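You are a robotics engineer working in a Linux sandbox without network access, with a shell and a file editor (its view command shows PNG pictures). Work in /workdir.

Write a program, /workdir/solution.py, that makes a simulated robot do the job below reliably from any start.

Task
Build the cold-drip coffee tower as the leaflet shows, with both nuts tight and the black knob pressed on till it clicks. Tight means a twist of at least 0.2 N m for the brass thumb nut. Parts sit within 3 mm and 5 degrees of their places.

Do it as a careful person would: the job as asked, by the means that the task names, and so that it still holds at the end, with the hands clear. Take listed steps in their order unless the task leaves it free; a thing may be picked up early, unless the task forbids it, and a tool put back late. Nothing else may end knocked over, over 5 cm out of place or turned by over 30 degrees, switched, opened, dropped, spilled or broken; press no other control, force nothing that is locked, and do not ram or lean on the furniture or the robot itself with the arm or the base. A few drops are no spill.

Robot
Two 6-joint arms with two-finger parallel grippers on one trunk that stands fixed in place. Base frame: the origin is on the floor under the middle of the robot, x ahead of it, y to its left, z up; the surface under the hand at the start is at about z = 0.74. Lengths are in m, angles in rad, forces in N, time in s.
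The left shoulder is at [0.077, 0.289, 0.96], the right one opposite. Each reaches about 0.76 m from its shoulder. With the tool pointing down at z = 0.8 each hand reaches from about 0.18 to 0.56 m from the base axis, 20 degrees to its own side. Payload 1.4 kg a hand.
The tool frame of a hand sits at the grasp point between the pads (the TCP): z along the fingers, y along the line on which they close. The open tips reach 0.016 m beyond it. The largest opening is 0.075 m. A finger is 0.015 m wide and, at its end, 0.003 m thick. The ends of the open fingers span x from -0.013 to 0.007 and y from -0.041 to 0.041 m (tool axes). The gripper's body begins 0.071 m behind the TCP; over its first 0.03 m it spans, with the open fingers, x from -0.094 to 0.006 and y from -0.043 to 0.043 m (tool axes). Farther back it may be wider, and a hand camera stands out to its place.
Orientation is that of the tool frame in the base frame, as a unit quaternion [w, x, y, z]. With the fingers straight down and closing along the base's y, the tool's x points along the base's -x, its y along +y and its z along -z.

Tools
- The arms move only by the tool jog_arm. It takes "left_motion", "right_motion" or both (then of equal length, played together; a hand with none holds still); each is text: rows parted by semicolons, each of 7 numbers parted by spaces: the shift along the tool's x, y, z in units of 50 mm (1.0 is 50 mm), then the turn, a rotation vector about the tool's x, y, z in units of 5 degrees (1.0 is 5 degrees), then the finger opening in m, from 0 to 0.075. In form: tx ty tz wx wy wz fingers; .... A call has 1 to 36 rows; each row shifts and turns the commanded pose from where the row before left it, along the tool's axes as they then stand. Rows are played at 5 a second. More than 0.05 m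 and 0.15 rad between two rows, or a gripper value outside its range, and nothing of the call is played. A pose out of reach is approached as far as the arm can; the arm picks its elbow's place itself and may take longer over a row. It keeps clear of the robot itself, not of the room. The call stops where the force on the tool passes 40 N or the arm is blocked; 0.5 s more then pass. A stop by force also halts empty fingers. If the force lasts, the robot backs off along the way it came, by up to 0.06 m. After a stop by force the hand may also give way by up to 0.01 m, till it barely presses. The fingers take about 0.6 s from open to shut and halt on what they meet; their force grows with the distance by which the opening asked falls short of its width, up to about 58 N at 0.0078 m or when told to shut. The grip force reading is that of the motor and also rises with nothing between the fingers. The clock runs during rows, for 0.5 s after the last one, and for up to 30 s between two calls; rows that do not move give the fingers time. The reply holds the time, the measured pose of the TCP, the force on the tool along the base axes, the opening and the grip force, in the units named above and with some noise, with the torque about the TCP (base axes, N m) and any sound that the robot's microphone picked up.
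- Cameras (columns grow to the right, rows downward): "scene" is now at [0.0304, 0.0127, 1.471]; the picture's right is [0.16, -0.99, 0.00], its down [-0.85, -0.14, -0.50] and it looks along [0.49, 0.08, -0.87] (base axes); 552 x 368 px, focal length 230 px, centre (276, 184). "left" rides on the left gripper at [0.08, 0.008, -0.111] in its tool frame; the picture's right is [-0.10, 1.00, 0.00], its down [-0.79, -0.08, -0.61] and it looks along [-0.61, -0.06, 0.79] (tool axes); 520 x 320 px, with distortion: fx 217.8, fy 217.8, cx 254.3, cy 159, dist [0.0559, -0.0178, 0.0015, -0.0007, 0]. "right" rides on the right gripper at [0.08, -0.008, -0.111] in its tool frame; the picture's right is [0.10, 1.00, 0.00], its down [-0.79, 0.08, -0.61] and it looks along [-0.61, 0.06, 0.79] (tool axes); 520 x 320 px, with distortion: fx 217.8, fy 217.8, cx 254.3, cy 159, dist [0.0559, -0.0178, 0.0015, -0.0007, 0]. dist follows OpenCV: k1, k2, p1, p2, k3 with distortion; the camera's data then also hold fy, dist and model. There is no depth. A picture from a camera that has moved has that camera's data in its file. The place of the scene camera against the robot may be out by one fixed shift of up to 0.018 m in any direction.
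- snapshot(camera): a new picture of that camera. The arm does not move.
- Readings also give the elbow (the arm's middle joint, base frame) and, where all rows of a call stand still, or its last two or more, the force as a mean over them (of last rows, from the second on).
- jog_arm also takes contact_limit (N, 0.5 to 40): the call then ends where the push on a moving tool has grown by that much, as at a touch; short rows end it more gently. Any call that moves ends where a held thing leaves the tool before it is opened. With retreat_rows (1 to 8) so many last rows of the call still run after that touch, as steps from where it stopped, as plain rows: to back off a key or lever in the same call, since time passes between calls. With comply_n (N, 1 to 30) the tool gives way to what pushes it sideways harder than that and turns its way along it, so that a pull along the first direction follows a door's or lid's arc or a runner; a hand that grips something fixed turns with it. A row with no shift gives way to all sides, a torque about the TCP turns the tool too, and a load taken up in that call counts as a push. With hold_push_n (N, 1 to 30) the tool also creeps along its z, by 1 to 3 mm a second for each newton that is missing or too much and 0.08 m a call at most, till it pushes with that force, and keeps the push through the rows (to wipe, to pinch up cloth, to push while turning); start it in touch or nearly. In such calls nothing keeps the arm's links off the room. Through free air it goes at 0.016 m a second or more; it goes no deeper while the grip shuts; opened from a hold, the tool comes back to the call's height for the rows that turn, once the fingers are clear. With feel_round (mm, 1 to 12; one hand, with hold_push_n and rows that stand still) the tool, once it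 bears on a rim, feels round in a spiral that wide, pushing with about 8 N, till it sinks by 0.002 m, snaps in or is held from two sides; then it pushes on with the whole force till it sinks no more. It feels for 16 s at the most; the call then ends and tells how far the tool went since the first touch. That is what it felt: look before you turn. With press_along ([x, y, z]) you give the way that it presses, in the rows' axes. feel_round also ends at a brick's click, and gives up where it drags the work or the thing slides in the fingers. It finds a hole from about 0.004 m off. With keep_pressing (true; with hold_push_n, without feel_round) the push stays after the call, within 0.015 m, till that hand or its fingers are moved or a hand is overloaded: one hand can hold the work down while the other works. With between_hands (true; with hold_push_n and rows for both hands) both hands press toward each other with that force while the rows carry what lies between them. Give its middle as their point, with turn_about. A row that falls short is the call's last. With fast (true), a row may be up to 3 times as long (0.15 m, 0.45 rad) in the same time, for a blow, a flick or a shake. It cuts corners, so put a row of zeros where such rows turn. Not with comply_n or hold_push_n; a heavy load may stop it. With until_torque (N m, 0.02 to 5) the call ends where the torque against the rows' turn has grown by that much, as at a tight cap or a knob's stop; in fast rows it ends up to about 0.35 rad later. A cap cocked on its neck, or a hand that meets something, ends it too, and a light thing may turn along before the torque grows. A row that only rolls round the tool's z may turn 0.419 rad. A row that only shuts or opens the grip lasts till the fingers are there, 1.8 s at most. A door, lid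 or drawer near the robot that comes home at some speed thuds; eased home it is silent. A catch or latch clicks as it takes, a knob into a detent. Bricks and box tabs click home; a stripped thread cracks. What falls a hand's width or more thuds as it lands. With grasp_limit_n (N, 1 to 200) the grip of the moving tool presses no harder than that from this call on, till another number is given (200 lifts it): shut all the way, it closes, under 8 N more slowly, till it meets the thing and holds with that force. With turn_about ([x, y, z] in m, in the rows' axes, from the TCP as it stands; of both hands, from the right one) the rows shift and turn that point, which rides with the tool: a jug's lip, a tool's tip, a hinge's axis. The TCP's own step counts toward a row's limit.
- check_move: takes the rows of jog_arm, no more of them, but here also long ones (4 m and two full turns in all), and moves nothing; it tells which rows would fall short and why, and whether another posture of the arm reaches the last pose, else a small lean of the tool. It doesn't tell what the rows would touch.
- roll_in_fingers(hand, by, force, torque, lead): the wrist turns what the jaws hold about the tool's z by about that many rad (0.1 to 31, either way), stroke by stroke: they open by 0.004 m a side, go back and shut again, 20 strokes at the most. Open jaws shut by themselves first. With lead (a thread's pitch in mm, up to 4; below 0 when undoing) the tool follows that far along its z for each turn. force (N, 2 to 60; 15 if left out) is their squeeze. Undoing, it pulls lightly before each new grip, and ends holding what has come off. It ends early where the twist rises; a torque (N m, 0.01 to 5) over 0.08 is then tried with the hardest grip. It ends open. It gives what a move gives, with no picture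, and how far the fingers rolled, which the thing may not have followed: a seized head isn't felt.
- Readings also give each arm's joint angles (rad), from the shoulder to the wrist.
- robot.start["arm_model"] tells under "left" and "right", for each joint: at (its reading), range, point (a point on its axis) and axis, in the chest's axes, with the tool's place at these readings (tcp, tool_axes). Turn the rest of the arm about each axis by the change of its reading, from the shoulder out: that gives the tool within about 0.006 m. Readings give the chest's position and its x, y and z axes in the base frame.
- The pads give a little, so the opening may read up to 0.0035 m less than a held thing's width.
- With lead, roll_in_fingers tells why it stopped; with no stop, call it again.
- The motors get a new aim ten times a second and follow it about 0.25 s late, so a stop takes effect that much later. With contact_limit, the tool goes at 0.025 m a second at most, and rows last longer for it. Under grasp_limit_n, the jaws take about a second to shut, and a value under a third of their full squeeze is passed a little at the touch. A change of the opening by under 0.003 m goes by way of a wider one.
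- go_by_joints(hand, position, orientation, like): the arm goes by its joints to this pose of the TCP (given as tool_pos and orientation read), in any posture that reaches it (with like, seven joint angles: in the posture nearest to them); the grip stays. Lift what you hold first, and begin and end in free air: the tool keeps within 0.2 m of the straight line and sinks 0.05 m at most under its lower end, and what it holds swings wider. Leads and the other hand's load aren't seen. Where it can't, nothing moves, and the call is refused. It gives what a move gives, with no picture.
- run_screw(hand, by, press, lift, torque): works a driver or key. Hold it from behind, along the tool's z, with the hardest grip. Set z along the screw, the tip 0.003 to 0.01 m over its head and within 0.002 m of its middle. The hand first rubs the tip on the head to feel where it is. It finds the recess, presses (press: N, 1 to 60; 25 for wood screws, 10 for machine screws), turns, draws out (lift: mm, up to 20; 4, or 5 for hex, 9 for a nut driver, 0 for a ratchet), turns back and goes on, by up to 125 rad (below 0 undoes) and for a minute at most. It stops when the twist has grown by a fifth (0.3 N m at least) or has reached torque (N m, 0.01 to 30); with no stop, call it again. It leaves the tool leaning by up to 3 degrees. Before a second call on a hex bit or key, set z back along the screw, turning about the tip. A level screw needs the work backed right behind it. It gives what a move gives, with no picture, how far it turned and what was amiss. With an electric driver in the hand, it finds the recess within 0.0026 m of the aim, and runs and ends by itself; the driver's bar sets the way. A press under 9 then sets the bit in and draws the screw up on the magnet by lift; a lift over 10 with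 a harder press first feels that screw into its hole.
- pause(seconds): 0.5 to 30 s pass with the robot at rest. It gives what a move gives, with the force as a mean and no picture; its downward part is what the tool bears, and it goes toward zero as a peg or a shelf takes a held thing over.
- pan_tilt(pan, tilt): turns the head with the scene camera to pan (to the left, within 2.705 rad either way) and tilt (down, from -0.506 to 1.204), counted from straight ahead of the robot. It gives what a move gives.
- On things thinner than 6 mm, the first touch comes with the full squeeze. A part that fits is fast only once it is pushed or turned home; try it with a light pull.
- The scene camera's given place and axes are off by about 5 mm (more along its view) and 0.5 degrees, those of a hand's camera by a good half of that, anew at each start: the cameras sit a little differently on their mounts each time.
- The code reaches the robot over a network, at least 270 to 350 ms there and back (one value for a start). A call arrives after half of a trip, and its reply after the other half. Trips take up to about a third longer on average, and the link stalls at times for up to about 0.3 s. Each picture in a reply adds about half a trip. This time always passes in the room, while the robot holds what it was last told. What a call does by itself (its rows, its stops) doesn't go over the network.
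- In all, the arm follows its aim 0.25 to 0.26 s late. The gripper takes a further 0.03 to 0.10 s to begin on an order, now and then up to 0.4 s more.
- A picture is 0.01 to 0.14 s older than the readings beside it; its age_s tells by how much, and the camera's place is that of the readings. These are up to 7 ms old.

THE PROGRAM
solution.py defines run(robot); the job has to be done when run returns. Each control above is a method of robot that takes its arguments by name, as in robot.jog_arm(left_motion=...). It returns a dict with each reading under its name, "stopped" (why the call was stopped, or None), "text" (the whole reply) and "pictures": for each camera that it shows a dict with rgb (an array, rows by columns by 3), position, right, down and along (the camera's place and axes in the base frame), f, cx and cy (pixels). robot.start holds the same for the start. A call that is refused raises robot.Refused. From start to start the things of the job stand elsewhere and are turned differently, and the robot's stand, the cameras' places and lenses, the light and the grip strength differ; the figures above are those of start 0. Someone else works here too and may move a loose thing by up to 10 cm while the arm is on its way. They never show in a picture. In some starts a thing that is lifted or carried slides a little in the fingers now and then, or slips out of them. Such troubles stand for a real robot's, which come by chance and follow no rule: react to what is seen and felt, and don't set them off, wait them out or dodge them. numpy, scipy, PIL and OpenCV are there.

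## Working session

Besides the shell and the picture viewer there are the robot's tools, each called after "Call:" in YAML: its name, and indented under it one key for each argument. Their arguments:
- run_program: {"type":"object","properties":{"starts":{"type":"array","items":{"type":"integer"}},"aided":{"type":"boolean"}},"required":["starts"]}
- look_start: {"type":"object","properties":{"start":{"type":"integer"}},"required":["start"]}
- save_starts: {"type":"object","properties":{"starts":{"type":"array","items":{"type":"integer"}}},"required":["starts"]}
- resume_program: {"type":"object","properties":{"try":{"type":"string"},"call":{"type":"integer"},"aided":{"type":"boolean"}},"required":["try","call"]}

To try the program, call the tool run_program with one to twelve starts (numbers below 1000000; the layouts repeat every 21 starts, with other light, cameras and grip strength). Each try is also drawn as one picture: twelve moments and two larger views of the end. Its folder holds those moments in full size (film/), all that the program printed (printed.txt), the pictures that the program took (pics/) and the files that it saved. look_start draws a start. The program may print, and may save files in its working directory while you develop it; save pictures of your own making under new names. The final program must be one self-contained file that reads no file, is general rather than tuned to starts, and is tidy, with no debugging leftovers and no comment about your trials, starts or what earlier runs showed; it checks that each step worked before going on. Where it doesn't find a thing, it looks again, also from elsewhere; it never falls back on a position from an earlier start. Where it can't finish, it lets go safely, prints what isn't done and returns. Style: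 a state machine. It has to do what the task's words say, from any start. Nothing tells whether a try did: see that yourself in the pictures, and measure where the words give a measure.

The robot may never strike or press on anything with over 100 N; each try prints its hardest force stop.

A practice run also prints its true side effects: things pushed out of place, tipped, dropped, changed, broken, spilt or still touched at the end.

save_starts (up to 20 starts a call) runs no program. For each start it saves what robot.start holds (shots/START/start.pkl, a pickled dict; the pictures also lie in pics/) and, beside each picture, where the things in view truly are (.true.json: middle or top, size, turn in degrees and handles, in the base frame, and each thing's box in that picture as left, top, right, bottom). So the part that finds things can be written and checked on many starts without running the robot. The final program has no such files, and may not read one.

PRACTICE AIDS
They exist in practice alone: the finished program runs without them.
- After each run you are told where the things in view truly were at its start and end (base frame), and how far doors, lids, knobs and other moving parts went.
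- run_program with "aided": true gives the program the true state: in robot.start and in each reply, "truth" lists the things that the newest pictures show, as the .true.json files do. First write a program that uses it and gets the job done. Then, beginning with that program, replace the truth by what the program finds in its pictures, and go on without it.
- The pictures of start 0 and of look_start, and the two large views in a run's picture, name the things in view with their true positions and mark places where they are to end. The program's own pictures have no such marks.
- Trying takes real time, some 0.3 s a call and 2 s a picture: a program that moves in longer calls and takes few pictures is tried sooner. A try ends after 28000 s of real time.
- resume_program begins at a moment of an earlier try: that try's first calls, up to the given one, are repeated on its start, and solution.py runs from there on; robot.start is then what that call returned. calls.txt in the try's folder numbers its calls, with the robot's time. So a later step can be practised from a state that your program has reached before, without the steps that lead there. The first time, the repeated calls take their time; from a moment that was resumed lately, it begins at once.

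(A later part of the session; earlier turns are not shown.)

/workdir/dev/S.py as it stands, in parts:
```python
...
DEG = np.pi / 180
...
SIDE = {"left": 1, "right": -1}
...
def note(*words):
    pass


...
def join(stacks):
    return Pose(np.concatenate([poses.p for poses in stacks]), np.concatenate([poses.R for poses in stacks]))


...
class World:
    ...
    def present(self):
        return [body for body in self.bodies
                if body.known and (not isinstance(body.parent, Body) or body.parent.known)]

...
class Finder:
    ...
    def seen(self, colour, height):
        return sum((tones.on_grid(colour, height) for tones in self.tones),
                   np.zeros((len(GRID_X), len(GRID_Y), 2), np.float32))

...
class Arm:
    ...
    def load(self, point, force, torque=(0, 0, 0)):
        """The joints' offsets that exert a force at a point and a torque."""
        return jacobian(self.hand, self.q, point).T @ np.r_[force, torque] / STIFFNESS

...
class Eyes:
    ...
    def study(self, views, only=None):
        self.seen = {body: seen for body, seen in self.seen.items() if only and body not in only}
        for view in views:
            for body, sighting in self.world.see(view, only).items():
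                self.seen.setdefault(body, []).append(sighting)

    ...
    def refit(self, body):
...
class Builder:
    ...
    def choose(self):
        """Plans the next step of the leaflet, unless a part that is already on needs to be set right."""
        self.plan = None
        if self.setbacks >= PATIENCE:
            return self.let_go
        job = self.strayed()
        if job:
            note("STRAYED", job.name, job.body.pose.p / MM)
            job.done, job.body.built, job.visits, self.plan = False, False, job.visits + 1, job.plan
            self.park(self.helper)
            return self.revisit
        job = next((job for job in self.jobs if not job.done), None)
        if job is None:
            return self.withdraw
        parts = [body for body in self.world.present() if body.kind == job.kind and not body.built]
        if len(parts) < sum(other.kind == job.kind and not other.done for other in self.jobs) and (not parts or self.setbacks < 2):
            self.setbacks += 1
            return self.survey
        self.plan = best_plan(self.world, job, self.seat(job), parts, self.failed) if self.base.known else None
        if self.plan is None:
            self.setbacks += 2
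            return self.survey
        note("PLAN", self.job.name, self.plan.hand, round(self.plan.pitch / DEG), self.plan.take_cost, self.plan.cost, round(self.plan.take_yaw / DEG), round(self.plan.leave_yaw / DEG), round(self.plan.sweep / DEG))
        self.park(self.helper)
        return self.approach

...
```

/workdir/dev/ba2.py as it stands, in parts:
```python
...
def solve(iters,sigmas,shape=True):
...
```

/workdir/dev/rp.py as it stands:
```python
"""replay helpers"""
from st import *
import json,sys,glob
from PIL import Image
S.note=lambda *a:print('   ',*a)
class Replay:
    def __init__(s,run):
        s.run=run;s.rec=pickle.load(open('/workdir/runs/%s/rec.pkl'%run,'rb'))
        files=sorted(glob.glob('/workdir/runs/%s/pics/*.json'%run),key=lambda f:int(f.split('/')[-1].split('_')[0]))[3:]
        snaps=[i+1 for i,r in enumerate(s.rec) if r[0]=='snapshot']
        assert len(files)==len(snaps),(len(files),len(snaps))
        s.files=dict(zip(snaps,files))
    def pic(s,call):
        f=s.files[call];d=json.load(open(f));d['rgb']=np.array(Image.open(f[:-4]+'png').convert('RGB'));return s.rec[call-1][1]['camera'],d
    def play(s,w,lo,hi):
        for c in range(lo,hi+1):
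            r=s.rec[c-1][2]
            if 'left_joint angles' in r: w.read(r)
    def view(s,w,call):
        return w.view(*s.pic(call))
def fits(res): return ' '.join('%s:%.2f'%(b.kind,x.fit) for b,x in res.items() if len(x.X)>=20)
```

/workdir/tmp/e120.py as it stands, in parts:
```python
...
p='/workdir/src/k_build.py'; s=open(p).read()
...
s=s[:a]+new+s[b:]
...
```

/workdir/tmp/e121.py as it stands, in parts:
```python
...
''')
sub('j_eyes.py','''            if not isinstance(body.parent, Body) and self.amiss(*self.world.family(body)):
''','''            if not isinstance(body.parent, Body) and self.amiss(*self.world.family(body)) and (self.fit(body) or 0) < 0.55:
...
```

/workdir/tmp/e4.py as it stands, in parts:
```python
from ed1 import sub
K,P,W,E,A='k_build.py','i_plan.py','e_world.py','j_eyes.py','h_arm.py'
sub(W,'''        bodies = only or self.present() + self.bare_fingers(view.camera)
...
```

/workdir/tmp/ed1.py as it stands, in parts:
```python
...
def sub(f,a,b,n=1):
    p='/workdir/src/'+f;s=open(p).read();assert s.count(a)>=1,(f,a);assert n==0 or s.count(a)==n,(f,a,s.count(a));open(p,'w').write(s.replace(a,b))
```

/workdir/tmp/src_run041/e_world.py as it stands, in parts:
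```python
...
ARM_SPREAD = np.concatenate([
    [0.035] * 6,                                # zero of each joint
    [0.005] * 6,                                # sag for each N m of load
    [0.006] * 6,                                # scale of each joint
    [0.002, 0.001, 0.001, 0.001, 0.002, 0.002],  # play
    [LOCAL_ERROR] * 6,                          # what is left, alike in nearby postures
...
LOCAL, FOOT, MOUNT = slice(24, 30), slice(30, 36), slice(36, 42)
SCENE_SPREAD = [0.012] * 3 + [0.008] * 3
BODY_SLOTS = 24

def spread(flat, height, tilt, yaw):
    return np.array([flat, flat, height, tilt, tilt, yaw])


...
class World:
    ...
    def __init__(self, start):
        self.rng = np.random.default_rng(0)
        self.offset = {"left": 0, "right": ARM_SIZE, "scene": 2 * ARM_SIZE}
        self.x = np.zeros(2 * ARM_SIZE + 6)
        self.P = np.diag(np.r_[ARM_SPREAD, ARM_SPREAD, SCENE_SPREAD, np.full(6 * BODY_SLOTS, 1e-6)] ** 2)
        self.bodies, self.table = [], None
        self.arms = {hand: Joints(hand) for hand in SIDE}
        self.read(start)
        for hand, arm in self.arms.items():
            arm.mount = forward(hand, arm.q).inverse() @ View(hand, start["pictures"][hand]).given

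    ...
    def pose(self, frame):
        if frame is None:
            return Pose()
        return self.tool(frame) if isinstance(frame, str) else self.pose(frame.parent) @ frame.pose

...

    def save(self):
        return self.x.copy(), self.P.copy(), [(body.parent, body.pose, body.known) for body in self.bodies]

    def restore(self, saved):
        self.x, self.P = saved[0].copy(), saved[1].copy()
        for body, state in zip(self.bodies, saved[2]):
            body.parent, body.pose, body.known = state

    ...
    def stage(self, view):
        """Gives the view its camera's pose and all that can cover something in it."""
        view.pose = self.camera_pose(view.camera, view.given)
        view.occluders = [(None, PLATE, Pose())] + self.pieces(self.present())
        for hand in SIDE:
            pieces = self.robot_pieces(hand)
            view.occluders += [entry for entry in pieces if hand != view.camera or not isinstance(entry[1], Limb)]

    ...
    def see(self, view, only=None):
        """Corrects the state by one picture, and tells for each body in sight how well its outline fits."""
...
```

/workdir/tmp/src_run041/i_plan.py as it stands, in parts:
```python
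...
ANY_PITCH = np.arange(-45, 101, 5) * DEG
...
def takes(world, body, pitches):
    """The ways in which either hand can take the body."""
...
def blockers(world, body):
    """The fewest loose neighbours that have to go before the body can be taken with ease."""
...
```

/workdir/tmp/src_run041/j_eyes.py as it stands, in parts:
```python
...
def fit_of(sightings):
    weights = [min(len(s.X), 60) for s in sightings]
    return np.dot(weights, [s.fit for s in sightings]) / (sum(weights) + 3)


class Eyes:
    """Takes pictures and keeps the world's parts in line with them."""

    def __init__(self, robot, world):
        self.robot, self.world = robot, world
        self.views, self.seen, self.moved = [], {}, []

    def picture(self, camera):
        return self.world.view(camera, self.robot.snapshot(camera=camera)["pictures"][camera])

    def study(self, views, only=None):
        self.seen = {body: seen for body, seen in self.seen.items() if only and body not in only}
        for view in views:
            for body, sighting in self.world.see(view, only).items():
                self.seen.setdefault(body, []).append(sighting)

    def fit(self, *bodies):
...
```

```bash
cd /workdir/dev; cat > ov.py <<'E'
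import glob,pickle,numpy as np
for d in sorted(glob.glob('/workdir/runs/03[48]_start*')+glob.glob('/workdir/runs/041_start*')):
    out=[]
    for f in sorted(glob.glob(d+'/see/*.pkl')):
        cam,png,dots=pickle.load(open(f,'rb'))
        it=[(k[0],min(len(p),60),fit) for k,(p,fit) in dots.items() if k[0]!='finger']
        if not it: continue
        W=sum(w for _,w,_ in it);o=sum(w*f for _,w,f in it)/(W+3)
        out.append((int(f.split('/')[-1][:4]),cam,o,W,len(it)))
    o=np.array([x[2] for x in out])
    print(d[-11:],len(o),np.round(np.percentile(o,[5,25,50]),2),' '.join('%d%s:%.2f/%d'%(c,cam[0],o,W) for c,cam,o,W,n in out if o<0.5)[:420])
E
python3 ov.py; grep -c MOVED ../runs/03[48]_start*/log.txt ../runs/041*/log.txt
```

```text
034_start48 278 [0.62 0.67 0.72] 441r:0.32/320
034_start49 250 [0.62 0.67 0.7 ] 834l:0.46/108
034_start50 259 [0.6  0.66 0.69] 
034_start51 72 [0.46 0.61 0.69] 154l:0.46/19 203l:0.49/399 221r:0.50/279 222l:0.41/684 227l:0.45/662 232l:0.44/668 237l:0.45/669
038_start52 247 [0.6  0.67 0.71] 180l:0.48/284 967r:0.44/156
038_start53 248 [0.63 0.69 0.72] 824l:0.10/24
038_start54 249 [0.61 0.65 0.68] 
038_start55 184 [0.54 0.65 0.69] 226l:0.49/547 246l:0.50/671 295l:0.46/540 371r:0.21/76 435r:0.48/193
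041_start56 253 [0.57 0.63 0.67] 155l:0.31/32
041_start57 281 [0.58 0.64 0.69] 181l:0.46/25 1009l:0.50/72
041_start58 220 [0.26 0.41 0.56] 20l:0.26/501 25l:0.41/463 50r:0.47/523 53r:0.44/457 69l:0.30/620 70r:0.48/352 73l:0.49/496 74r:0.39/498 77r:0.38/490 95r:0.41/488 101r:0.38/481 103r:0.38/474 109r:0.41/494 111r:0.41/496 118l:0.26/310 119s:0.48/531 125l:0.25/290 132l:0.21/302 135l:0.24/519 141l:0.46/271 144l:0.36/492 155l:0.39/540 156r:0.42/600 159l:0.32/563 160r:0.37/717 163l:0.40/697 164r:0.36/736 169r:0.42/422 205l:0.42/611 209l:0.50/683 217l:0.17/
041_start62 164 [0.56 0.65 0.7 ] 162l:0.47/28 239l:0.45/224 430l:0.43/447 434l:0.50/441
../runs/034_start48/log.txt:5
../runs/034_start49/log.txt:4
../runs/034_start50/log.txt:2
../runs/034_start51/log.txt:3
../runs/038_start52/log.txt:5
../runs/038_start53/log.txt:4
../runs/038_start54/log.txt:3
../runs/038_start55/log.txt:8
../runs/041_start56/log.txt:2
../runs/041_start57/log.txt:5
../runs/041_start58/log.txt:65
../runs/041_start62/log.txt:3
```

```bash
cd /workdir; cat tmp/ed1.py | head -12; cat > tmp/e42.py <<'E'
from ed1 import sub
sub('e_world.py','''SCENE_SPREAD = [0.012] * 3 + [0.008] * 3
''','''ROBOT_SPREAD = np.r_[ARM_SPREAD, ARM_SPREAD, [0.012] * 3, [0.008] * 3]  # both arms and the scene camera
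''')
sub('e_world.py','np.r_[ARM_SPREAD, ARM_SPREAD, SCENE_SPREAD, np.full','np.r_[ROBOT_SPREAD, np.full')
sub('e_world.py','''    def save(self):''','''    def distrust(self):
        """Allows for the robot's errors and the places on the table being less well known than was thought."""
        scale, n = np.ones(len(self.P)), len(self.x)
        scale[:n] = 5
        for body in self.bodies:
            if body.parent is None:
                scale[body.slot:body.slot + 6] = spread(5, 1, 1, 5)
        P = self.P * np.outer(scale, scale)
        P -= P[:, :n] @ np.linalg.solve(P[:n, :n] + np.diag((2 * ROBOT_SPREAD) ** 2), P[:n])
        self.P = (P + P.T) / 2

    def save(self):''')
sub('j_eyes.py','''class Eyes:''','''def scenery_fit(sightings):
    """The fit of all that is not on a hand; None if there is too little of it in sight."""
    still = [s for s in sightings.values() if s.body.parent not in SIDE]
    return fit_of(still) if sum(min(len(s.X), 60) for s in still) >= 100 else None


class Eyes:''')
sub('j_eyes.py','''            for body, sighting in self.world.see(view, only).items():
                self.seen.setdefault(body, []).append(sighting)
''','''            for body, sighting in (self.world.see(view, only) if only else self.take_in(view)).items():
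                self.seen.setdefault(body, []).append(sighting)

    def take_in(self, view):
        """Fits a whole picture. Where most of it is out of line, the camera may be off rather than the parts."""
        world, before = self.world, self.world.save()
        sightings = world.see(view)
        fit, after = scenery_fit(sightings), world.save()
        if fit is not None and fit < 0.54:
            world.restore(before)
            world.distrust()
            again = world.see(view)
            note("DISTRUST", fit, scenery_fit(again))
            if (scenery_fit(again) or 0) > max(0.57, fit + 0.1):
                return again
            world.restore(after)
            world.stage(view)
        return sightings
''')
E
cd tmp; python3 e42.py; cd ../dev; python3 build.py; grep -h " find " ../runs/03[5-9]*/log.txt ../runs/04*/log.txt | awk '$1>20' | grep -v "None" | cut -c1-90 | awk '$5>0.24' | grep -v "^.* collar" | head -60
cat > r58.py <<'E'
from rp import *
def go(run,c0,state,calls):
    R=Replay(run);b=load(run,c0,state);w=b.world;last=c0;print('==',run)
    for c in calls:
        R.play(w,last+1,c);last=c;v=R.view(w,c);res=b.eyes.take_in(v)
        print(c,v.camera,scenery_fit(res),b.base.pose.p[:2]*1e3,fits(res))
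def auto(run,call):
    st=sorted(f.split('/')[-1] for f in glob.glob('/workdir/runs/%s/state/*.pkl'%run));st=[s for s in st if int(s[:4])<call][-1]
    R=Replay(run);go(run,int(st[:4]),st[5:-4],[c for c in R.files if int(st[:4])<c<=call])
if sys.argv[1]=='a': go('041_start58',16,'approach',(20,21,25,26,33,40,50,51,53,57,60))
else:
    for run,c in (('041_start62',165),('041_start62',212),('041_start62',239),('041_start62',434),('038_start52',180),('038_start52',967),('038_start55',226),('034_start48',441)):
        try: auto(run,c)
        except Exception as e: print(run,repr(e))
E
OMP_NUM_THREADS=1 python3 r58.py a > ../tmp/oa.txt 2>&1 & OMP_NUM_THREADS=1 python3 r58.py b > ../tmp/ob.txt 2>&1; wait; cut -c1-230 ../tmp/oa.txt ../tmp/ob.txt
```

```text
import re
def sub(f,a,b,n=1):
    p='/workdir/src/'+f;s=open(p).read();assert s.count(a)>=1,(f,a);assert n==0 or s.count(a)==n,(f,a,s.count(a));open(p,'w').write(s.replace(a,b))
85 177 find rack 0.27 0.25 0.20 [570.7 -88.  740. ] 0.00
99 206 find rack 0.31 0.27 0.19 [573.2 -88.3 740. ] 0.00
123 258 find rack 0.27 0.26 0.18 [570.9 -87.2 740. ] 0.00
131 274 find rack 0.28 0.25 0.20 [573.4 -89.1 740. ] 0.00
23 47 find cork 0.51 0.20 0.18 [347.7  97.3 740. ] 0.00
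636 1501 find rack 0.38 0.34 0.34 [575.6 -96.3 740. ] 0.00
247 509 find pillar 0.34 0.34 0.31 [524.3  94.7 748.8] 90.00
365 760 find pillar 0.33 0.27 0.24 [532.7  72.5 748.8] 90.00
449 945 find pillar 0.45 0.44 0.38 [478.7  52.9 755.9] 0.00
494 1060 find pillar 0.30 0.29 0.28 [470.  65. 756.] 0.00
497 1065 find rack 0.25 0.22 0.20 [623.3 -79.9 740. ] 0.00
497 1065 find pillar 0.50 0.38 0.33 [480.2  50.7 756. ] 0.00
108 236 find flask 0.35 0.34 0.31 [298.4 344.7 769. ] 90.00
108 236 find pillar 0.49 0.26 0.23 [499.5 -48.3 740. ] 0.00
116 266 find amber 0.56 0.44 0.43 [337.6 223.3 740. ] 0.00
116 266 find pillar 0.51 0.42 0.33 [ 339.1 -134.7  748.8] 90.00
125 291 find filter 0.31 0.28 0.07 [414.3 225.4 740. ] 0.00
81 173 find base 0.26 0.13 0.10 [446.2  95.8 740. ] 0.00
117 248 find knob 0.71 0.38 0.34 [ 344.7 -134.7  740. ] 0.00
117 248 find pillar 0.58 0.32 0.19 [482.  -39.9 740. ] 0.00
105 232 find pillar 0.49 0.24 0.21 [570.1 -11.2 740. ] 0.00
124 269 find needle 0.26 0.25 0.24 [615.4 473.2 747.7] 91.30
50 97 find flask 0.64 0.51 0.43 [302.6 394.3 740. ] 0.00
54 110 find flask 0.45 0.42 0.30 [394.  327.4 769. ] 90.00
50 103 find amber 0.52 0.46 0.44 [456.7 221.4 766. ] 90.00
30 65 find carafe 0.25 0.23 0.17 [375.3 -64.8 740. ] 0.00
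70 153 find nut 0.31 0.27 0.23 [ 618.1 -192.7  740. ] 0.00
87 183 find flask 0.27 0.26 0.23 [362.1 358.8 740. ] 0.00
93 190 find flask 0.25 0.20 0.16 [359.3 406.5 740. ] 0.00
106 215 find flask 0.27 0.25 0.23 [359.6 403.7 740. ] 0.00
128 269 find flask 0.27 0.25 0.19 [361.6 355.4 740. ] 0.00
128 269 find amber 0.27 0.24 0.24 [352.3 232.9 740. ] 0.00
137 284 find amber 0.25 0.25 0.24 [350.7 251.4 740. ] 0.00
150 307 find flask 0.25 0.21 0.19 [362.7 343.3 740. ] 0.00
287 633 find flask 0.25 0.23 0.23 [362.4 350.7 740. ] 0.00
291 640 find flask 0.28 0.22 0.22 [362.1 353.7 740. ] 0.00
301 658 find flask 0.25 0.23 0.17 [362.7 357.2 740. ] 0.00
31 68 find filter 0.25 0.24 0.22 [458.7 452.9 740. ] 0.00
125 268 find amber 0.26 0.23 0.19 [351.2 266.5 740. ] 0.00
263 578 find filter 0.30 0.24 0.21 [457.4 448.9 740. ] 0.00
33 64 find amber 0.30 0.28 0.08 [302.6 225.4 740. ] 0.00
70 151 find shelf 0.28 0.27 0.17 [598. 203. 740.] 0.00
70 151 find carafe 0.26 0.24 0.22 [400.7  40.4 740. ] 0.00
109 218 find carafe 0.25 0.21 0.17 [395.3  24.4 740. ] 0.00
135 273 find nut 0.42 [323.9 -86.1 740. ] 0.00
135 273 find nut 0.41 0.33 [323.8 -87.  740. ] 0.00
135 273 find carafe 0.30 0.22 0.21 [407.    1.5 740. ] 0.00
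142 285 find rack 0.29 0.29 0.27 [535.8 -55.4 740. ] 0.00
144 291 find carafe 0.33 0.26 0.25 [402.6   5.9 740. ] 0.00
164 330 find carafe 0.28 0.25 0.21 [406.2  25.2 740. ] 0.00
210 421 find carafe 0.46 0.33 0.26 [400.8  17.7 740. ] 0.00
227 457 find rack 0.29 0.28 0.28 [508.4 -49.9 740. ] 0.00
227 457 find lid 0.27 0.24 0.05 [259.7 -45.5 740. ] 0.00
227 457 find nut 0.31 [316.8 -54.1 740. ] 0.00
227 457 find carafe 0.27 0.27 0.17 [387.3  14.4 740. ] 0.00
234 470 find rack 0.27 0.26 0.25 [510.6 -53.1 740. ] 0.00
241 483 find rack 0.27 0.27 0.25 [512.9 -54.6 740. ] 0.00
243 489 find base 0.30 0.14 0.11 [433.9 147.6 740. ] 0.00
265 530 find carafe 0.25 0.25 0.24 [402.5  24.5 740. ] 0.00
271 545 find rack 0.39 0.28 0.27 [529.3 -55.5 740. ] 0.00
== 041_start58
    DISTRUST 0.2626987765681227 0.7261360247947849
20 left 0.7261360247947849 [445.17 156.76] base:0.59 rack:0.54 shelf:0.82 amber:0.88 cork:0.70 lid:0.69 funnel:0.86 carafe:0.73 pillar:0.82 finger:0.92 finger:0.90
21 scene 0.7817112855275448 [445.28 156.91] leaflet:0.91 rack:0.80 amber:0.86 cork:0.72 lid:0.77 funnel:0.95 collar:0.64 nut:0.92 nut:0.91 carafe:0.82 pillar:0.74 pillar:0.73 pillar:0.73 pillar:0.71 needle:0.55
25 left 0.7189726580014512 [442.89 156.94] base:0.61 rack:0.54 shelf:0.83 cork:0.69 lid:0.56 funnel:0.86 nut:0.76 nut:0.68 carafe:0.73 pillar:0.84 finger:0.94 finger:0.88
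26 scene 0.7776917990874281 [442.94 157.  ] leaflet:0.91 rack:0.78 amber:0.86 cork:0.71 lid:0.73 funnel:0.95 collar:0.60 nut:0.92 nut:0.92 carafe:0.88 pillar:0.74 pillar:0.72 pillar:0.73 pillar:0.74 needle:0.55
33 left 0.7841420401692394 [442.63 157.64] base:0.57 shelf:0.85 amber:0.77 cork:0.72 funnel:0.97 nut:0.88 nut:0.77 carafe:0.85 finger:0.94 finger:0.95
40 left 0.7589233548987974 [442.53 157.49] base:0.57 shelf:0.88 amber:0.73 cork:0.72 funnel:0.95 nut:0.83 carafe:0.78 finger:0.87 finger:0.94
50 right 0.6631911227677492 [443.36 155.52] base:0.58 shelf:0.78 shelf:0.77 flask:0.45 amber:0.67 cork:0.91 dish:0.67 filter:0.62 collar:0.66 collar:0.66 finger:0.99 finger:0.98
51 scene 0.7792329147433416 [443.27 155.39] leaflet:0.92 base:0.81 shelf:0.87 shelf:0.81 flask:0.73 amber:0.77 lid:0.78 funnel:0.94 dish:0.92 filter:0.78 collar:0.72 collar:0.60 pillar:0.76 pillar:0.67 pillar:0.71 pillar:0.78 need
53 right 0.6089759085698979 [443.74 156.02] base:0.59 shelf:0.55 shelf:0.64 flask:0.66 amber:0.63 cork:0.71 funnel:0.94 dish:0.43 filter:0.57 collar:0.43 finger:0.87 finger:0.91
57 right 0.6863885905714561 [443.77 155.97] base:0.63 shelf:0.87 shelf:0.78 flask:0.50 amber:0.71 dish:0.69 filter:0.60 collar:0.69 collar:0.68 finger:0.99 finger:0.98
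60 right 0.5966460140182308 [444.05 156.07] base:0.58 shelf:0.58 shelf:0.65 flask:0.60 amber:0.66 cork:0.67 dish:0.44 filter:0.57 collar:0.30 finger:0.86 finger:0.94
== 041_start62
162 left None [387.79  85.49] needle:0.52
163 scene 0.7615352337645016 [387.83  85.5 ] leaflet:0.87 base:0.60 rack:0.65 shelf:0.76 shelf:0.82 amber:0.86 lid:0.84 funnel:0.84 filter:0.82 collar:0.82 nut:0.92 nut:0.90 carafe:0.93 pillar:0.74 pillar:0.61 pillar:0.57 pillar:0
165 left 0.5681801950924574 [387.84  85.4 ] rack:0.73 nut:0.72 pillar:0.67 pillar:0.32 pillar:0.46 needle:0.43
== 041_start62
209 left None [388.14  85.08] 
210 scene 0.7337385105429801 [388.11  85.12] leaflet:0.80 base:0.53 rack:0.72 lid:0.83 collar:0.78 nut:0.92 nut:0.91 carafe:0.93 pillar:0.63 pillar:0.60 needle:0.55
    DISTRUST 0.5083972640281351 0.5341649883938041
212 left 0.5083972640281351 [388.12  85.12] pillar:0.23 pillar:0.81 needle:0.51
== 041_start62
236 left None [388.1  85.2] 
237 scene 0.7522945811087908 [387.95  84.94] leaflet:0.91 base:0.52 rack:0.70 shelf:0.83 amber:0.78 lid:0.84 funnel:0.83 collar:0.79 nut:0.92 nut:0.90 carafe:0.94 pillar:0.67 pillar:0.61 pillar:0.60 pillar:0.71 needle:0.66
    DISTRUST 0.451427807865017 0.46266565222009637
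239 left 0.451427807865017 [387.94  84.94] rack:0.43 nut:0.87 pillar:0.21 pillar:0.54 needle:0.38
== 041_start62
    DISTRUST 0.49664215256446803 0.5520015867785723
434 left 0.49664215256446803 [387.9   84.53] base:0.57 rack:0.68 shelf:0.50 amber:0.37 lid:0.58 dish:0.48 collar:0.34 pillar:0.21 needle:0.37 finger:0.93 finger:0.79
== 038_start52
177 left None [410.99  96.  ] needle:0.66
178 scene 0.7386554679646681 [410.92  95.92] leaflet:0.88 base:0.63 rack:0.77 shelf:0.56 shelf:0.80 lid:0.81 funnel:0.82 nut:0.89 nut:0.91 carafe:0.88 pillar:0.67 pillar:0.68 pillar:0.61 pillar:0.64 needle:0.57
    DISTRUST 0.4828224949797474 0.5763403646545876
180 left 0.4828224949797474 [410.92  95.92] rack:0.47 pillar:0.68 pillar:0.36 pillar:0.50 needle:0.42
== 038_start52
965 scene 0.7691598436574607 [408.92  95.07] leaflet:0.93 base:0.56 rack:0.85 shelf:0.76 shelf:0.63 flask:0.86 amber:0.86 lid:0.87
966 left 0.7069050401038849 [408.9   95.01] base:0.64 rack:0.65 shelf:0.65 shelf:0.64 flask:0.75 amber:0.65 lid:0.64 dish:0.59 nut:0.73 nut:0.78 knob:0.91 carafe:0.69 pillar:0.69 pillar:0.79 pillar:0.86
    DISTRUST 0.4438568276278294 0.639024573613097
967 right 0.639024573613097 [408.97  95.04] base:0.55 rack:0.61 pillar:0.82 finger:0.97 finger:0.96
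== 038_start55
225 right 0.5507096524217368 [485.3  152.03] base:0.32 shelf:0.95 shelf:0.82 funnel:0.11 collar:0.68 finger:0.74 finger:0.95
    DISTRUST 0.49411702373351213 0.534710857243625
226 left 0.49411702373351213 [485.31 152.02] base:0.33 rack:0.63 shelf:0.18 funnel:0.23 carafe:0.10 pillar:0.17 pillar:0.83 pillar:0.91 pillar:0.86 needle:0.57
== 034_start48
438 right 0.7200164566630154 [471.39 148.  ] base:0.68 shelf:0.70 shelf:0.72 flask:0.63 amber:0.59 cork:0.62 dish:0.69 collar:0.68 nut:0.86 carafe:0.74 pillar:0.86 pillar:0.79
439 scene 0.7154354285791669 [471.34 148.15] leaflet:0.90 base:0.62 rack:0.64 shelf:0.59 shelf:0.74 flask:0.80 amber:0.77 lid:0.80 dish:0.79 collar:0.68 nut:0.85 nut:0.90 carafe:0.79 pillar:0.59 pillar:0.63
    DISTRUST 0.3313894977938011 0.44651593344487767
441 right 0.3313894977938011 [471.36 148.21] base:0.47 shelf:0.21 cork:0.48 funnel:0.43 carafe:0.41 pillar:0.15
```

```bash
cd /workdir/dev; cat > r62.py <<'E'
from rp import *
def at(run,call):
    st=sorted(f.split('/')[-1] for f in glob.glob('/workdir/runs/%s/state/*.pkl'%run));st=[s for s in st if int(s[:4])<call][-1]
    R=Replay(run);b=load(run,int(st[:4]),st[5:-4]);w=b.world;last=int(st[:4])
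    for c in [c for c in R.files if last<c<=call]:
        R.play(w,last+1,c);last=c;b.eyes.views=[R.view(w,c)];b.eyes.study(b.eyes.views)
    return b
if __name__=='__main__':
  for run,c in (('041_start62',165),('041_start62',212),('041_start62',239),('038_start52',180)):
    b=at(run,c);e=b.eyes;p=b.body.pose.p.copy();print(run,c,e.fit(b.body),e.refit(b.body),e.fit(b.body),(b.body.pose.p-p)*1e3,b.body.pose.tilt/DEG)
E
python3 r62.py; ls ../runs/041_start62/state | tail -12; sed -n 150,320p ../src/i_plan.py
```

```text
041_start62 165 0.30582026788070715 True 0.6256739068039127 [-0.83 -1.89  3.08] 4.47810455519049
    DISTRUST 0.5083972640281351 0.5341649883938041
041_start62 212 0.218130604644444 True 0.662744556915053 [ 0.73 -2.19  0.06] 1.105860564728567
    DISTRUST 0.451427807865017 0.46266565222009637
041_start62 239 0.5174592843494279 True 0.7578666934581835 [-1.16  0.67  0.27] 5.82598267045778
    DISTRUST 0.4828224949797474 0.5763403646545876
038_start52 180 0.3472246510338805 True 0.736913370845924 [-0.69 -1.93 -0.25] 0.19437794003346265
0482_choose.pkl
0482_survey.pkl
0500_choose.pkl
0500_survey.pkl
0519_choose.pkl
0519_survey.pkl
0538_choose.pkl
0538_survey.pkl
0555_choose.pkl
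0555_let_go.pkl
0555_withdraw.pkl
0560_report.pkl
def column_costs(room, tools, stages, allowance=0.0, leeway=0.05):
    """For each tool pose, the cost of going straight up and then away; stages are (hand's shape, heights, landing).

    The allowance is taken off each gap, and the joints should keep some leeway from their stops.
    """
    gap, play = np.full(len(tools.p), WIDE), np.ones(len(tools.p))
    for _, heights, _ in stages:
        for height in (min(heights), max(heights)):
            play = np.minimum(play, joint_room(room.world.readings_for(room.hand, tools.shifted(height * UP))))
    gap[play <= JOINT_MARGIN] = -1
    for hand, heights, landing in stages:
        gap = least_gap(room, tools, hand, np.outer(heights, UP), gap, landing)
    gap = way_out_gap(room, tools.shifted(heights[-1] * UP), hand, gap) - allowance
    q = room.world.readings_for(room.hand, tools)
    cost = (0.009 / (np.maximum(gap, 0) + 0.002)) ** 2 + (leeway / np.maximum(play, 0.01)) ** 2
    cost += 0.1 * (q[:, 4] - np.pi / 2) ** 2 + 0.05 * q[:, 5] ** 2 + 0.15 * q[:, 5] ** 4
    return np.where(gap > 0, cost, np.inf)


def steps_up(height):
    return np.linspace(0, height, int(height / 0.02) + 2)


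def holds(frame, grip, pitch):
    """Holds with the headings that they allow: any on an upright part, else along it with the tips off the table."""
    if not lying(frame):
        return [(grip.tool(pitch), YAWS)]
    found = []
    for yaw in np.arctan2(frame.R[1, 2], frame.R[0, 2]) + np.array([0, np.pi]):
        turned = frame @ Pose(R=turn(2, yaw))
        tool = turned @ grip.tool(pitch)
        if tool.R[2, 2] < -0.3:
            tool = tool.shifted(max(TABLE_Z + 0.002 - lowest_tip(tool), 0) * UP)
            found.append((turned.inverse() @ tool, np.array([yaw])))
    return found


def takes(world, body, pitches):
    """The ways in which either hand can take the body."""
    grip, frame, found = GRIPS[body.kind], stance(world.pose(body)), []
    for hand in SIDE:
        room, empty = Room(world, hand, [body], alone=True), Hand(world, hand, grip.opening)
        for pitch in pitches:
            for hold, yaws in holds(frame, grip, pitch):
                tools = frame @ Pose(R=turn(2, yaws)) @ hold
                clear, full = clearing_height(body, frame, tools[0]), Hand(world, hand, grip.width, body, hold.inverse())
                costs = column_costs(room, tools, [(empty, steps_up(clear), True), (full, [grip.lift], False),
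                                                   (empty, [clear], False)])
                if np.isfinite(costs).any():
                    found.append(Take(body, hand, pitch, hold, yaws, costs))
    return found


def leave_costs(world, take, job, seat, yaws):
    """The costs of setting the part down at these headings. Only square to the rods do the fingers slide between them."""
    tools = Pose(seat.p + job.grip.drop * UP, turn(2, yaws)) @ take.hold
    top = max(job.clear + HOVER, clearing_height(take.body, Pose(), take.hold))
    askew = abs(wrap(yaws - seat.yaw - np.pi / 2, np.pi)) > 2 * DEG
    return column_costs(Room(world, take.hand, [take.body], alone=True), tools,
                        [(Hand(world, take.hand, job.grip.release), steps_up(top), True)],
                        np.where(askew, 2 * MM, -GRAZE), 0.14)


def free_sweep(world, take, point, yaws):
    """How far the tool can swing both ways about the vertical through the point, from each heading."""
    tools = Pose(point, turn(2, yaws)) @ take.hold
    q = world.readings_for(take.hand, tools)
    free = (joint_room(q) > 0.15) & (abs(q[:, 4] - np.pi / 2) < 1.15)
    free &= Room(world, take.hand, alone=True).gap(tools, Hand(world, take.hand, NUT_SPAN), landing=True) > 0.006
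    apart = abs(wrap(yaws[:, None] - yaws[~free]))
    return np.maximum(apart.min(1) - (YAWS[1] - YAWS[0]), 0)


def plans(world, job, seat, options):
    """Those of the takes that can also set their part on the seat."""
    found = []
    for take in options:
        if take.body.round:
            best = np.full(len(YAWS), take.costs.argmin())
            starts, costs, ends = take.yaws[best], take.costs[best], wrap(YAWS + seat.yaw)
        else:
            starts, costs = np.tile(take.yaws, 2), np.tile(take.costs, 2)
            ends = starts + wrap(seat.yaw - world.pose(take.body).yaw, np.pi) + np.repeat([0, np.pi], len(take.yaws))
        leave, sweep = leave_costs(world, take, job, seat, ends), 0 * ends
        if job.kind == "nut" and not job.spot:
            sweep = free_sweep(world, take, seat.p + job.entry * UP, ends)
            leave = np.where(sweep > 0.5, leave + 8 / np.maximum(sweep, 0.5), np.inf)
        total = costs + 0.4 * leave + 0.8 * (take.pitch - 0.2) ** 2
        i = total.argmin()
        if np.isfinite(total[i]):
            found.append(Plan(job, take, starts[i], ends[i], sweep[i], costs[i], total[i]))
    return found


def free_spots(world, body, distance=0.35, radius=0.0):
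    """A few places on the table with much room around them, near the body and at about this distance from a shoulder."""
    X = grid_points(0.004)[::5, ::5].reshape(-1, 3)
    room = world.table.inside(X)
    for _, piece, pose in world.pieces([other for other in world.present() if other is not body]):
        room = np.minimum(room, np.min([piece.distance(pose.inward(X + height * UP)) for height in (0, 0.04)], 0))
    room -= max(radius_of(body), radius)
    reach = np.min([norm((X - shoulder(hand))[:, :2]) for hand in SIDE], 0)
    merit = np.minimum(room, 0.05) - 0.05 * norm(X - world.pose(body).p) - 0.3 * np.maximum(abs(reach - distance) - 0.06, 0)
    merit[(room < 0.015) | (X[:, 0] < 0.27) | (norm(X - world.pose(body).p) < 0.04)] = -1
    spots = []
    while len(spots) < 5 and merit.max() > -1:
        spots.append(X[merit.argmax()])
        merit[norm(X - spots[-1]) < 0.08] = -1
    return [standing(x, y, 0 if body.round else world.pose(body).yaw) for x, y, _ in spots]


def aside_plans(world, body, options, origin=None):
    """For some free spots, the best plan that sets the body upright there; the needle stands in its socket."""
    if body.kind == "needle":
        spots, entry = [world.pose(rack) @ IN_SOCKET for rack in world.of_kind("rack")], 25
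    else:
        spots, entry = free_spots(world, body) + [origin] * bool(origin), 0
    options = sorted(options, key=lambda take: take.costs.min())[:8]
    found = [plans(world, Job(f"{body.kind} aside", body.kind, entry=entry, spot=spot), spot, options) for spot in spots]
    return [min(some, key=lambda plan: plan.cost) for some in found if some]


def turning_plans(world, body):
    """Plans that lay a fallen part down again, at a place and a heading where the tool can take it more from its top."""
    frame, grip, saved, found = stance(world.pose(body)), GRIPS[body.kind], world.save(), []
    if not lying(frame):
        return found
    middle = frame.outward(height_of(body) / 2 * UP[None])[0]
    spots = [middle] + [spot.p for spot in free_spots(world, body, 0.27, height_of(body) / 2)[:3]]
    options = sorted(takes(world, body, np.array([-110, -90, -70, 90, 110]) * DEG), key=lambda take: take.costs[0])[:3]
    for spot, heading in product(spots, np.arange(-90, 91, 30) * DEG):
        laid = Pose([*spot[:2], middle[2]], turn(2, heading - np.arctan2(*frame.R[1::-1, 2]))) @ frame.shifted(-middle)
        ways = []
        for take in options:
            room, tools = Room(world, take.hand, [body], alone=True), laid @ Pose(R=turn(2, take.yaws)) @ take.hold
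            stages = [(Hand(world, take.hand, grip.opening), steps_up(0.04), True),
                      (Hand(world, take.hand, grip.width, body, take.hold.inverse()), [0.015, 0.04], False)]
            cost = take.costs[0] + column_costs(room, tools, stages)[0]
            ways += [Plan(Job(f"{body.kind} turned", body.kind, spot=laid), take, *take.yaws.repeat(2), 0, take.costs[0], cost)]
        plan = min(ways, key=lambda way_: way_.cost, default=None)
        if plan and np.isfinite(plan.cost):
            body.pose = laid
            plan.cost += min((10 * take.pitch + take.costs[0] for take in takes(world, body, ANY_PITCH[20::2])), default=np.inf)
            world.restore(saved)
            found += [plan] * bool(np.isfinite(plan.cost))
    return found


def blockers(world, body):
    """The fewest loose neighbours that have to go before the body can be taken with ease."""
    def easy():
        return any(take.costs.min() < FAIR for take in takes(world, body, ANY_PITCH))

    def apart(other):
        return norm(world.pose(other).p - world.pose(body).p)

    near = [other for other in world.present() if other.parent is None and other.kind in GRIPS and 0 < apart(other) < 0.17]
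    for other in near:
        other.known = False
    needed = []
    if easy():
        for other in sorted(near, key=apart, reverse=True):
            other.known = True
            if not easy():
                other.known = False
                needed.append(other)
    for other in near:
        other.known = True
    return needed[::-1]
```

```bash
cd /workdir/dev; sed -n 1,150p ../src/i_plan.py; cat > l62.py <<'E'
from rp import *
b=load('041_start62',500,'choose');w=b.world
for x in w.present():
    if x.parent is None or x.parent.kind=='rack': print(x.kind,w.pose(x).p*1e3,w.pose(x).tilt/DEG,w.pose(x).R[:,2],x.pose.yaw/DEG)
p=[x for x in w.present() if x.kind=='pillar' and not x.built][0]
t=time.time();T=takes(w,p,ANY_PITCH);print(time.time()-t,[(k.hand,round(k.pitch/DEG),k.costs) for k in T])
print([x.kind for x in blockers(w,p)])
def test(names):
    off=[x for x in w.present() if x.kind in names]
    for x in off:x.known=False
    T=takes(w,p,ANY_PITCH);print(names,[(k.hand,round(k.pitch/DEG),round(k.costs[0],1)) for k in T])
    for x in off:x.known=True
test(['nut']);test(['rack']);test(['nut','rack']);test(['base']);test(['nut','base']);test(['nut','base','rack'])
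E
python3 l62.py
```

```text
# ---------------------------------------------------------------- what goes where, and how it is held

class Grip:
    """How a kind of part is held, in mm: its width there, and the height of the fingertips or of the pads' middle.

    The fingertips may land on the tower while the part is still short of its seat by drop, or more if they hold it low.
    """

    def __init__(self, width, tips=None, pads=None, pitches=(-10, 45), force=20, lift=25, drop=0, inside=False):
        self.width, self.tips, self.pads, self.force = width * MM, tips, pads, force
        self.pitches = np.arange(pitches[0], pitches[1] + 1, 5) * DEG
        self.lift, self.drop, self.inside = lift * MM, drop * MM, inside
        self.opening = 0.004 if inside else min(self.width + 0.016, OPEN)
        self.release = self.width if inside else self.width + 0.001
        self.shut = self.width + 0.02 if inside else 0

    def tool(self, pitch):
        """The tool's pose in the part's frame."""
        R = aim(0, pitch)
        if self.pads:
            return Pose(MM * (self.pads * UP - R @ [0, 0, 5]), R)
        across = 1.75 + 3.5 * np.sin(pitch)
        sunk = max((7.5 - across) * np.sin(pitch), (-4 - across) * np.sin(pitch))
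        return Pose(MM * ((self.tips + sunk) * UP - R @ [across, 0, 16]), R)


GRIPS = {
    "cork": Grip(59.4, tips=4.7, drop=0.3, pitches=(-20, 60)), "carafe": Grip(58, pads=44, pitches=(0, 60)),
    "funnel": Grip(57.6, tips=5.5, drop=0.5, pitches=(-20, 60)),
    "pillar": Grip(17.6, pads=77, pitches=(20, 80), force=30, lift=55), "shelf": Grip(30, tips=1.5, inside=True),
    "collar": Grip(49.6, tips=7, drop=1), "amber": Grip(52, pads=52, pitches=(0, 70)), "filter": Grip(12, tips=33),
    "dish": Grip(51.6, tips=5, drop=0.5, pitches=(-10, 50)), "nut": Grip(26, tips=3.5, pitches=(15, 50)),
    "flask": Grip(58, pads=63, pitches=(0, 70)), "needle": Grip(11.2, pads=86, pitches=(25, 80), lift=40),
    "lid": Grip(58, tips=4.5, drop=1), "knob": Grip(23.3, pads=20, pitches=(15, 60), force=40),
}
ANY_PITCH = np.arange(-45, 101, 5) * DEG
YAWS = np.arange(-180, 180, 6) * DEG
HOVER = 0.016
FAIR = 4
GRAZE = 0.001
NUT_SPAN = 0.048


class Job:
    """One part's place in the base's frame, in mm.

    The part is above the tower from clear above that place on, goes into a narrow mouth at entry above it,
    and has some play in the part that hosts it. A job with a spot only sets a part aside there.
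    """

    def __init__(self, name, kind, x=0, z=0, entry=0, host=None, play=0, clear=0, spot=None):
        self.name, self.kind, self.host, self.spot = name, kind, host, spot
        self.place, self.entry, self.play, self.grip = np.array([x, 0, z]) * MM, entry * MM, play * MM, GRIPS[kind]
        self.clear = max(clear, entry) * MM
        self.body, self.plan, self.done, self.doubtful, self.visits = None, None, False, False, 0
        self.fast = bool(spot) or kind not in ("nut", "knob")
        self.on_rods = not spot and kind in ("pillar", "shelf", "nut")


def leaflet_jobs():
    def on_rods(name, kind, z):
        return [Job(f"{name} {n}", kind, x, z, ROD_TOP - z) for n, x in ((1, -ROD_X), (2, ROD_X))]

    return [Job("cork mat", "cork", 0, 18, 5), Job("carafe", "carafe", 0, 28, play=5),
            Job("funnel lid", "funnel", 0, 79.5, 6, "carafe", 1.5), *on_rods("lower pillar", "pillar", 18),
            Job("lower shelf", "shelf", 0, 108, 126), Job("lower collar", "collar", 0, 110, 8, "lower shelf"),
            Job("amber cylinder", "amber", 0, 110, 16, "lower collar", 1),
            Job("filter disc", "filter", 0, 130, 45.5, "amber cylinder", 1),
            Job("drip dish", "dish", 0, 170, 5.5, "amber cylinder", 1), *on_rods("upper pillar", "pillar", 118),
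            Job("upper shelf", "shelf", 0, 208, 26), *on_rods("nut", "nut", 218),
            Job("upper collar", "collar", 0, 210, 8, "upper shelf"),
            Job("water flask", "flask", 0, 210, 16, "upper collar", 1),
            Job("needle", "needle", 0, 205, 25, "water flask", clear=82.5), Job("wooden lid", "lid", 0, 282, 28, "needle"),
            Job("knob", "knob", 0, 296, 14, "needle")]


def height_of(body, pose=Pose()):
    return max(top_of(piece, pose) for piece in body.pieces if piece.solid)


def half_width(piece):
    return piece.radius if isinstance(piece, Turned) else piece.bound


def radius_of(body):
    return max(map(half_width, body.pieces))


def lowest_tip(tool):
    return tool.outward(np.array(FINGER_SECTIONS[0]) * MM)[:, 2].min()


def clearing_height(body, pose, tool):
    """How far the tool rises from its hold until the fingertips are well above the part."""
    return height_of(body, pose) - lowest_tip(tool) + 0.012


def stance(pose):
    """A part's frame without any turn about its own axis; upright unless the part lies on its side."""
    return Pose(pose.p, rot(unit(np.cross(UP, pose.R[:, 2])) * pose.tilt * lying(pose)))


class Take:
    """A hand and its hold on a part, with the cost of taking the part so at each heading of the tool."""

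    def __init__(self, body, hand, pitch, hold, yaws, costs):
        self.body, self.hand, self.pitch, self.hold, self.yaws, self.costs = body, hand, pitch, hold, yaws, costs


class Plan:
    """A job with the take that serves it, and the tool's headings where it takes the part and where it leaves it.

    The tool makes up for a share (righting) of the part's tilt in the fingers, and can swing both ways by sweep.
    """

    def __init__(self, job, take, take_yaw, leave_yaw, sweep, take_cost, cost):
        self.job, self.body, self.hand, self.pitch, self.hold = job, take.body, take.hand, take.pitch, take.hold
        self.take_yaw, self.leave_yaw, self.sweep, self.take_cost, self.cost = take_yaw, leave_yaw, sweep, take_cost, cost
        self.righting, self.origin = 1, None

    def tool(self, frame, yaw):
        return frame @ Pose(R=turn(2, yaw)) @ self.hold


def least_gap(room, tools, hand, shifts, gap, landing=False):
    """Lessens each gap that is still open to the least one at these shifts of the tool."""
    gap = gap.copy()
    for shift in shifts:
        live = gap > -GRAZE
        if live.any():
            gap[live] = np.minimum(gap[live], room.gap(tools.shifted(shift)[live], hand, landing))
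    return gap


def way_out_gap(room, tools, hand, gap):
    """The same for the best of some straight ways up and back from each pose."""
    back, best = np.cross(tools.R[..., 1], -UP), 0 * gap - 1
    for rise in (np.pi / 2, 0.9, 0.1):
        along = np.cos(rise) * back + np.sin(rise) * UP
        wanted = np.where(best < np.minimum(gap, 0.012), gap, -1)
        first = least_gap(room, tools, hand, [0.035 * along, 0.07 * along], wanted)
        out = room.gap(tools.shifted(0.07 * along), hand) >= 0.02 if (first > -GRAZE).any() else False
        rest = least_gap(room, tools, hand, [0.1 * along, 0.13 * along], np.where(out, -1, first))
        best = np.maximum(best, np.where(out, first, rest))
    return best


def column_costs(room, tools, stages, allowance=0.0, leeway=0.05):
leaflet [600.44 102.7  740.  ] 0.016641889235955252 [-0.  0.  1.] -93.38608961400548
base [387.72  84.63 739.89] 0.03441392907971905 [ 0. -0.  1.] 88.80989659579417
rack [ 502.75 -104.58  739.93] 0.025487137084296358 [ 0. -0.  1.] -78.34413913000245
shelf [541.14  61.39 739.87] 0.06918386074256702 [ 0. -0.  1.] 90.38132450426211
flask [392.99 313.86 740.03] 0.058973463468247334 [0. 0. 1.] 0.0011431571146148392
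lid [ 263.77 -167.2   740.31] 0.013630244277917009 [-0.  0.  1.] -0.00041415518313804995
collar [224.15 210.79 740.  ] 0.015104319550586782 [ 0. -0.  1.] -0.0001389166666317261
nut [ 395.51 -119.84  740.33] 0.04166766198532225 [-0.  0.  1.] 1.3147554486722064e-05
nut [ 377.79 -169.18  740.17] 0.02368348002861285 [-0.  0.  1.] 0.0002146646200412407
knob [299.94 145.65 739.81] 0.006599912003198096 [ 0. -0.  1.] 0.0001298630384390938
pillar [402.74 -71.06 748.6 ] 90.01577005729264 [ 0.57 -0.82 -0.  ] 123.83200549090108
needle [ 515.27 -164.18  752.82] 0.06352932662751186 [0. 0. 1.] -0.00016208431111998275
0.26767969131469727 []
[]
['nut'] []
['rack'] [('right', 50, np.float64(13.1)), ('right', 55, np.float64(0.9)), ('right', 60, np.float64(0.5)), ('right', 65, np.float64(0.5)), ('right', 70, np.float64(0.5)), ('right', 75, np.float64(0.5)), ('right', 80, np.float64(0.5)), ('right', 85, np.float64(0.5)), ('right', 90, np.float64(0.6)), ('right', 95, np.float64(0.6)), ('right', 100, np.float64(0.7))]
['nut', 'rack'] [('right', 50, np.float64(13.1)), ('right', 55, np.float64(0.9)), ('right', 60, np.float64(0.5)), ('right', 65, np.float64(0.5)), ('right', 70, np.float64(0.4)), ('right', 75, np.float64(0.4)), ('right', 80, np.float64(0.5)), ('right', 85, np.float64(0.5)), ('right', 90, np.float64(0.5)), ('right', 95, np.float64(0.6)), ('right', 100, np.float64(0.6))]
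['base'] []
['nut', 'base'] []
['nut', 'base', 'rack'] [('right', 50, np.float64(13.1)), ('right', 55, np.float64(0.9)), ('right', 60, np.float64(0.5)), ('right', 65, np.float64(0.5)), ('right', 70, np.float64(0.4)), ('right', 75, np.float64(0.4)), ('right', 80, np.float64(0.5)), ('right', 85, np.float64(0.5)), ('right', 90, np.float64(0.5)), ('right', 95, np.float64(0.6)), ('right', 100, np.float64(0.6))]
```

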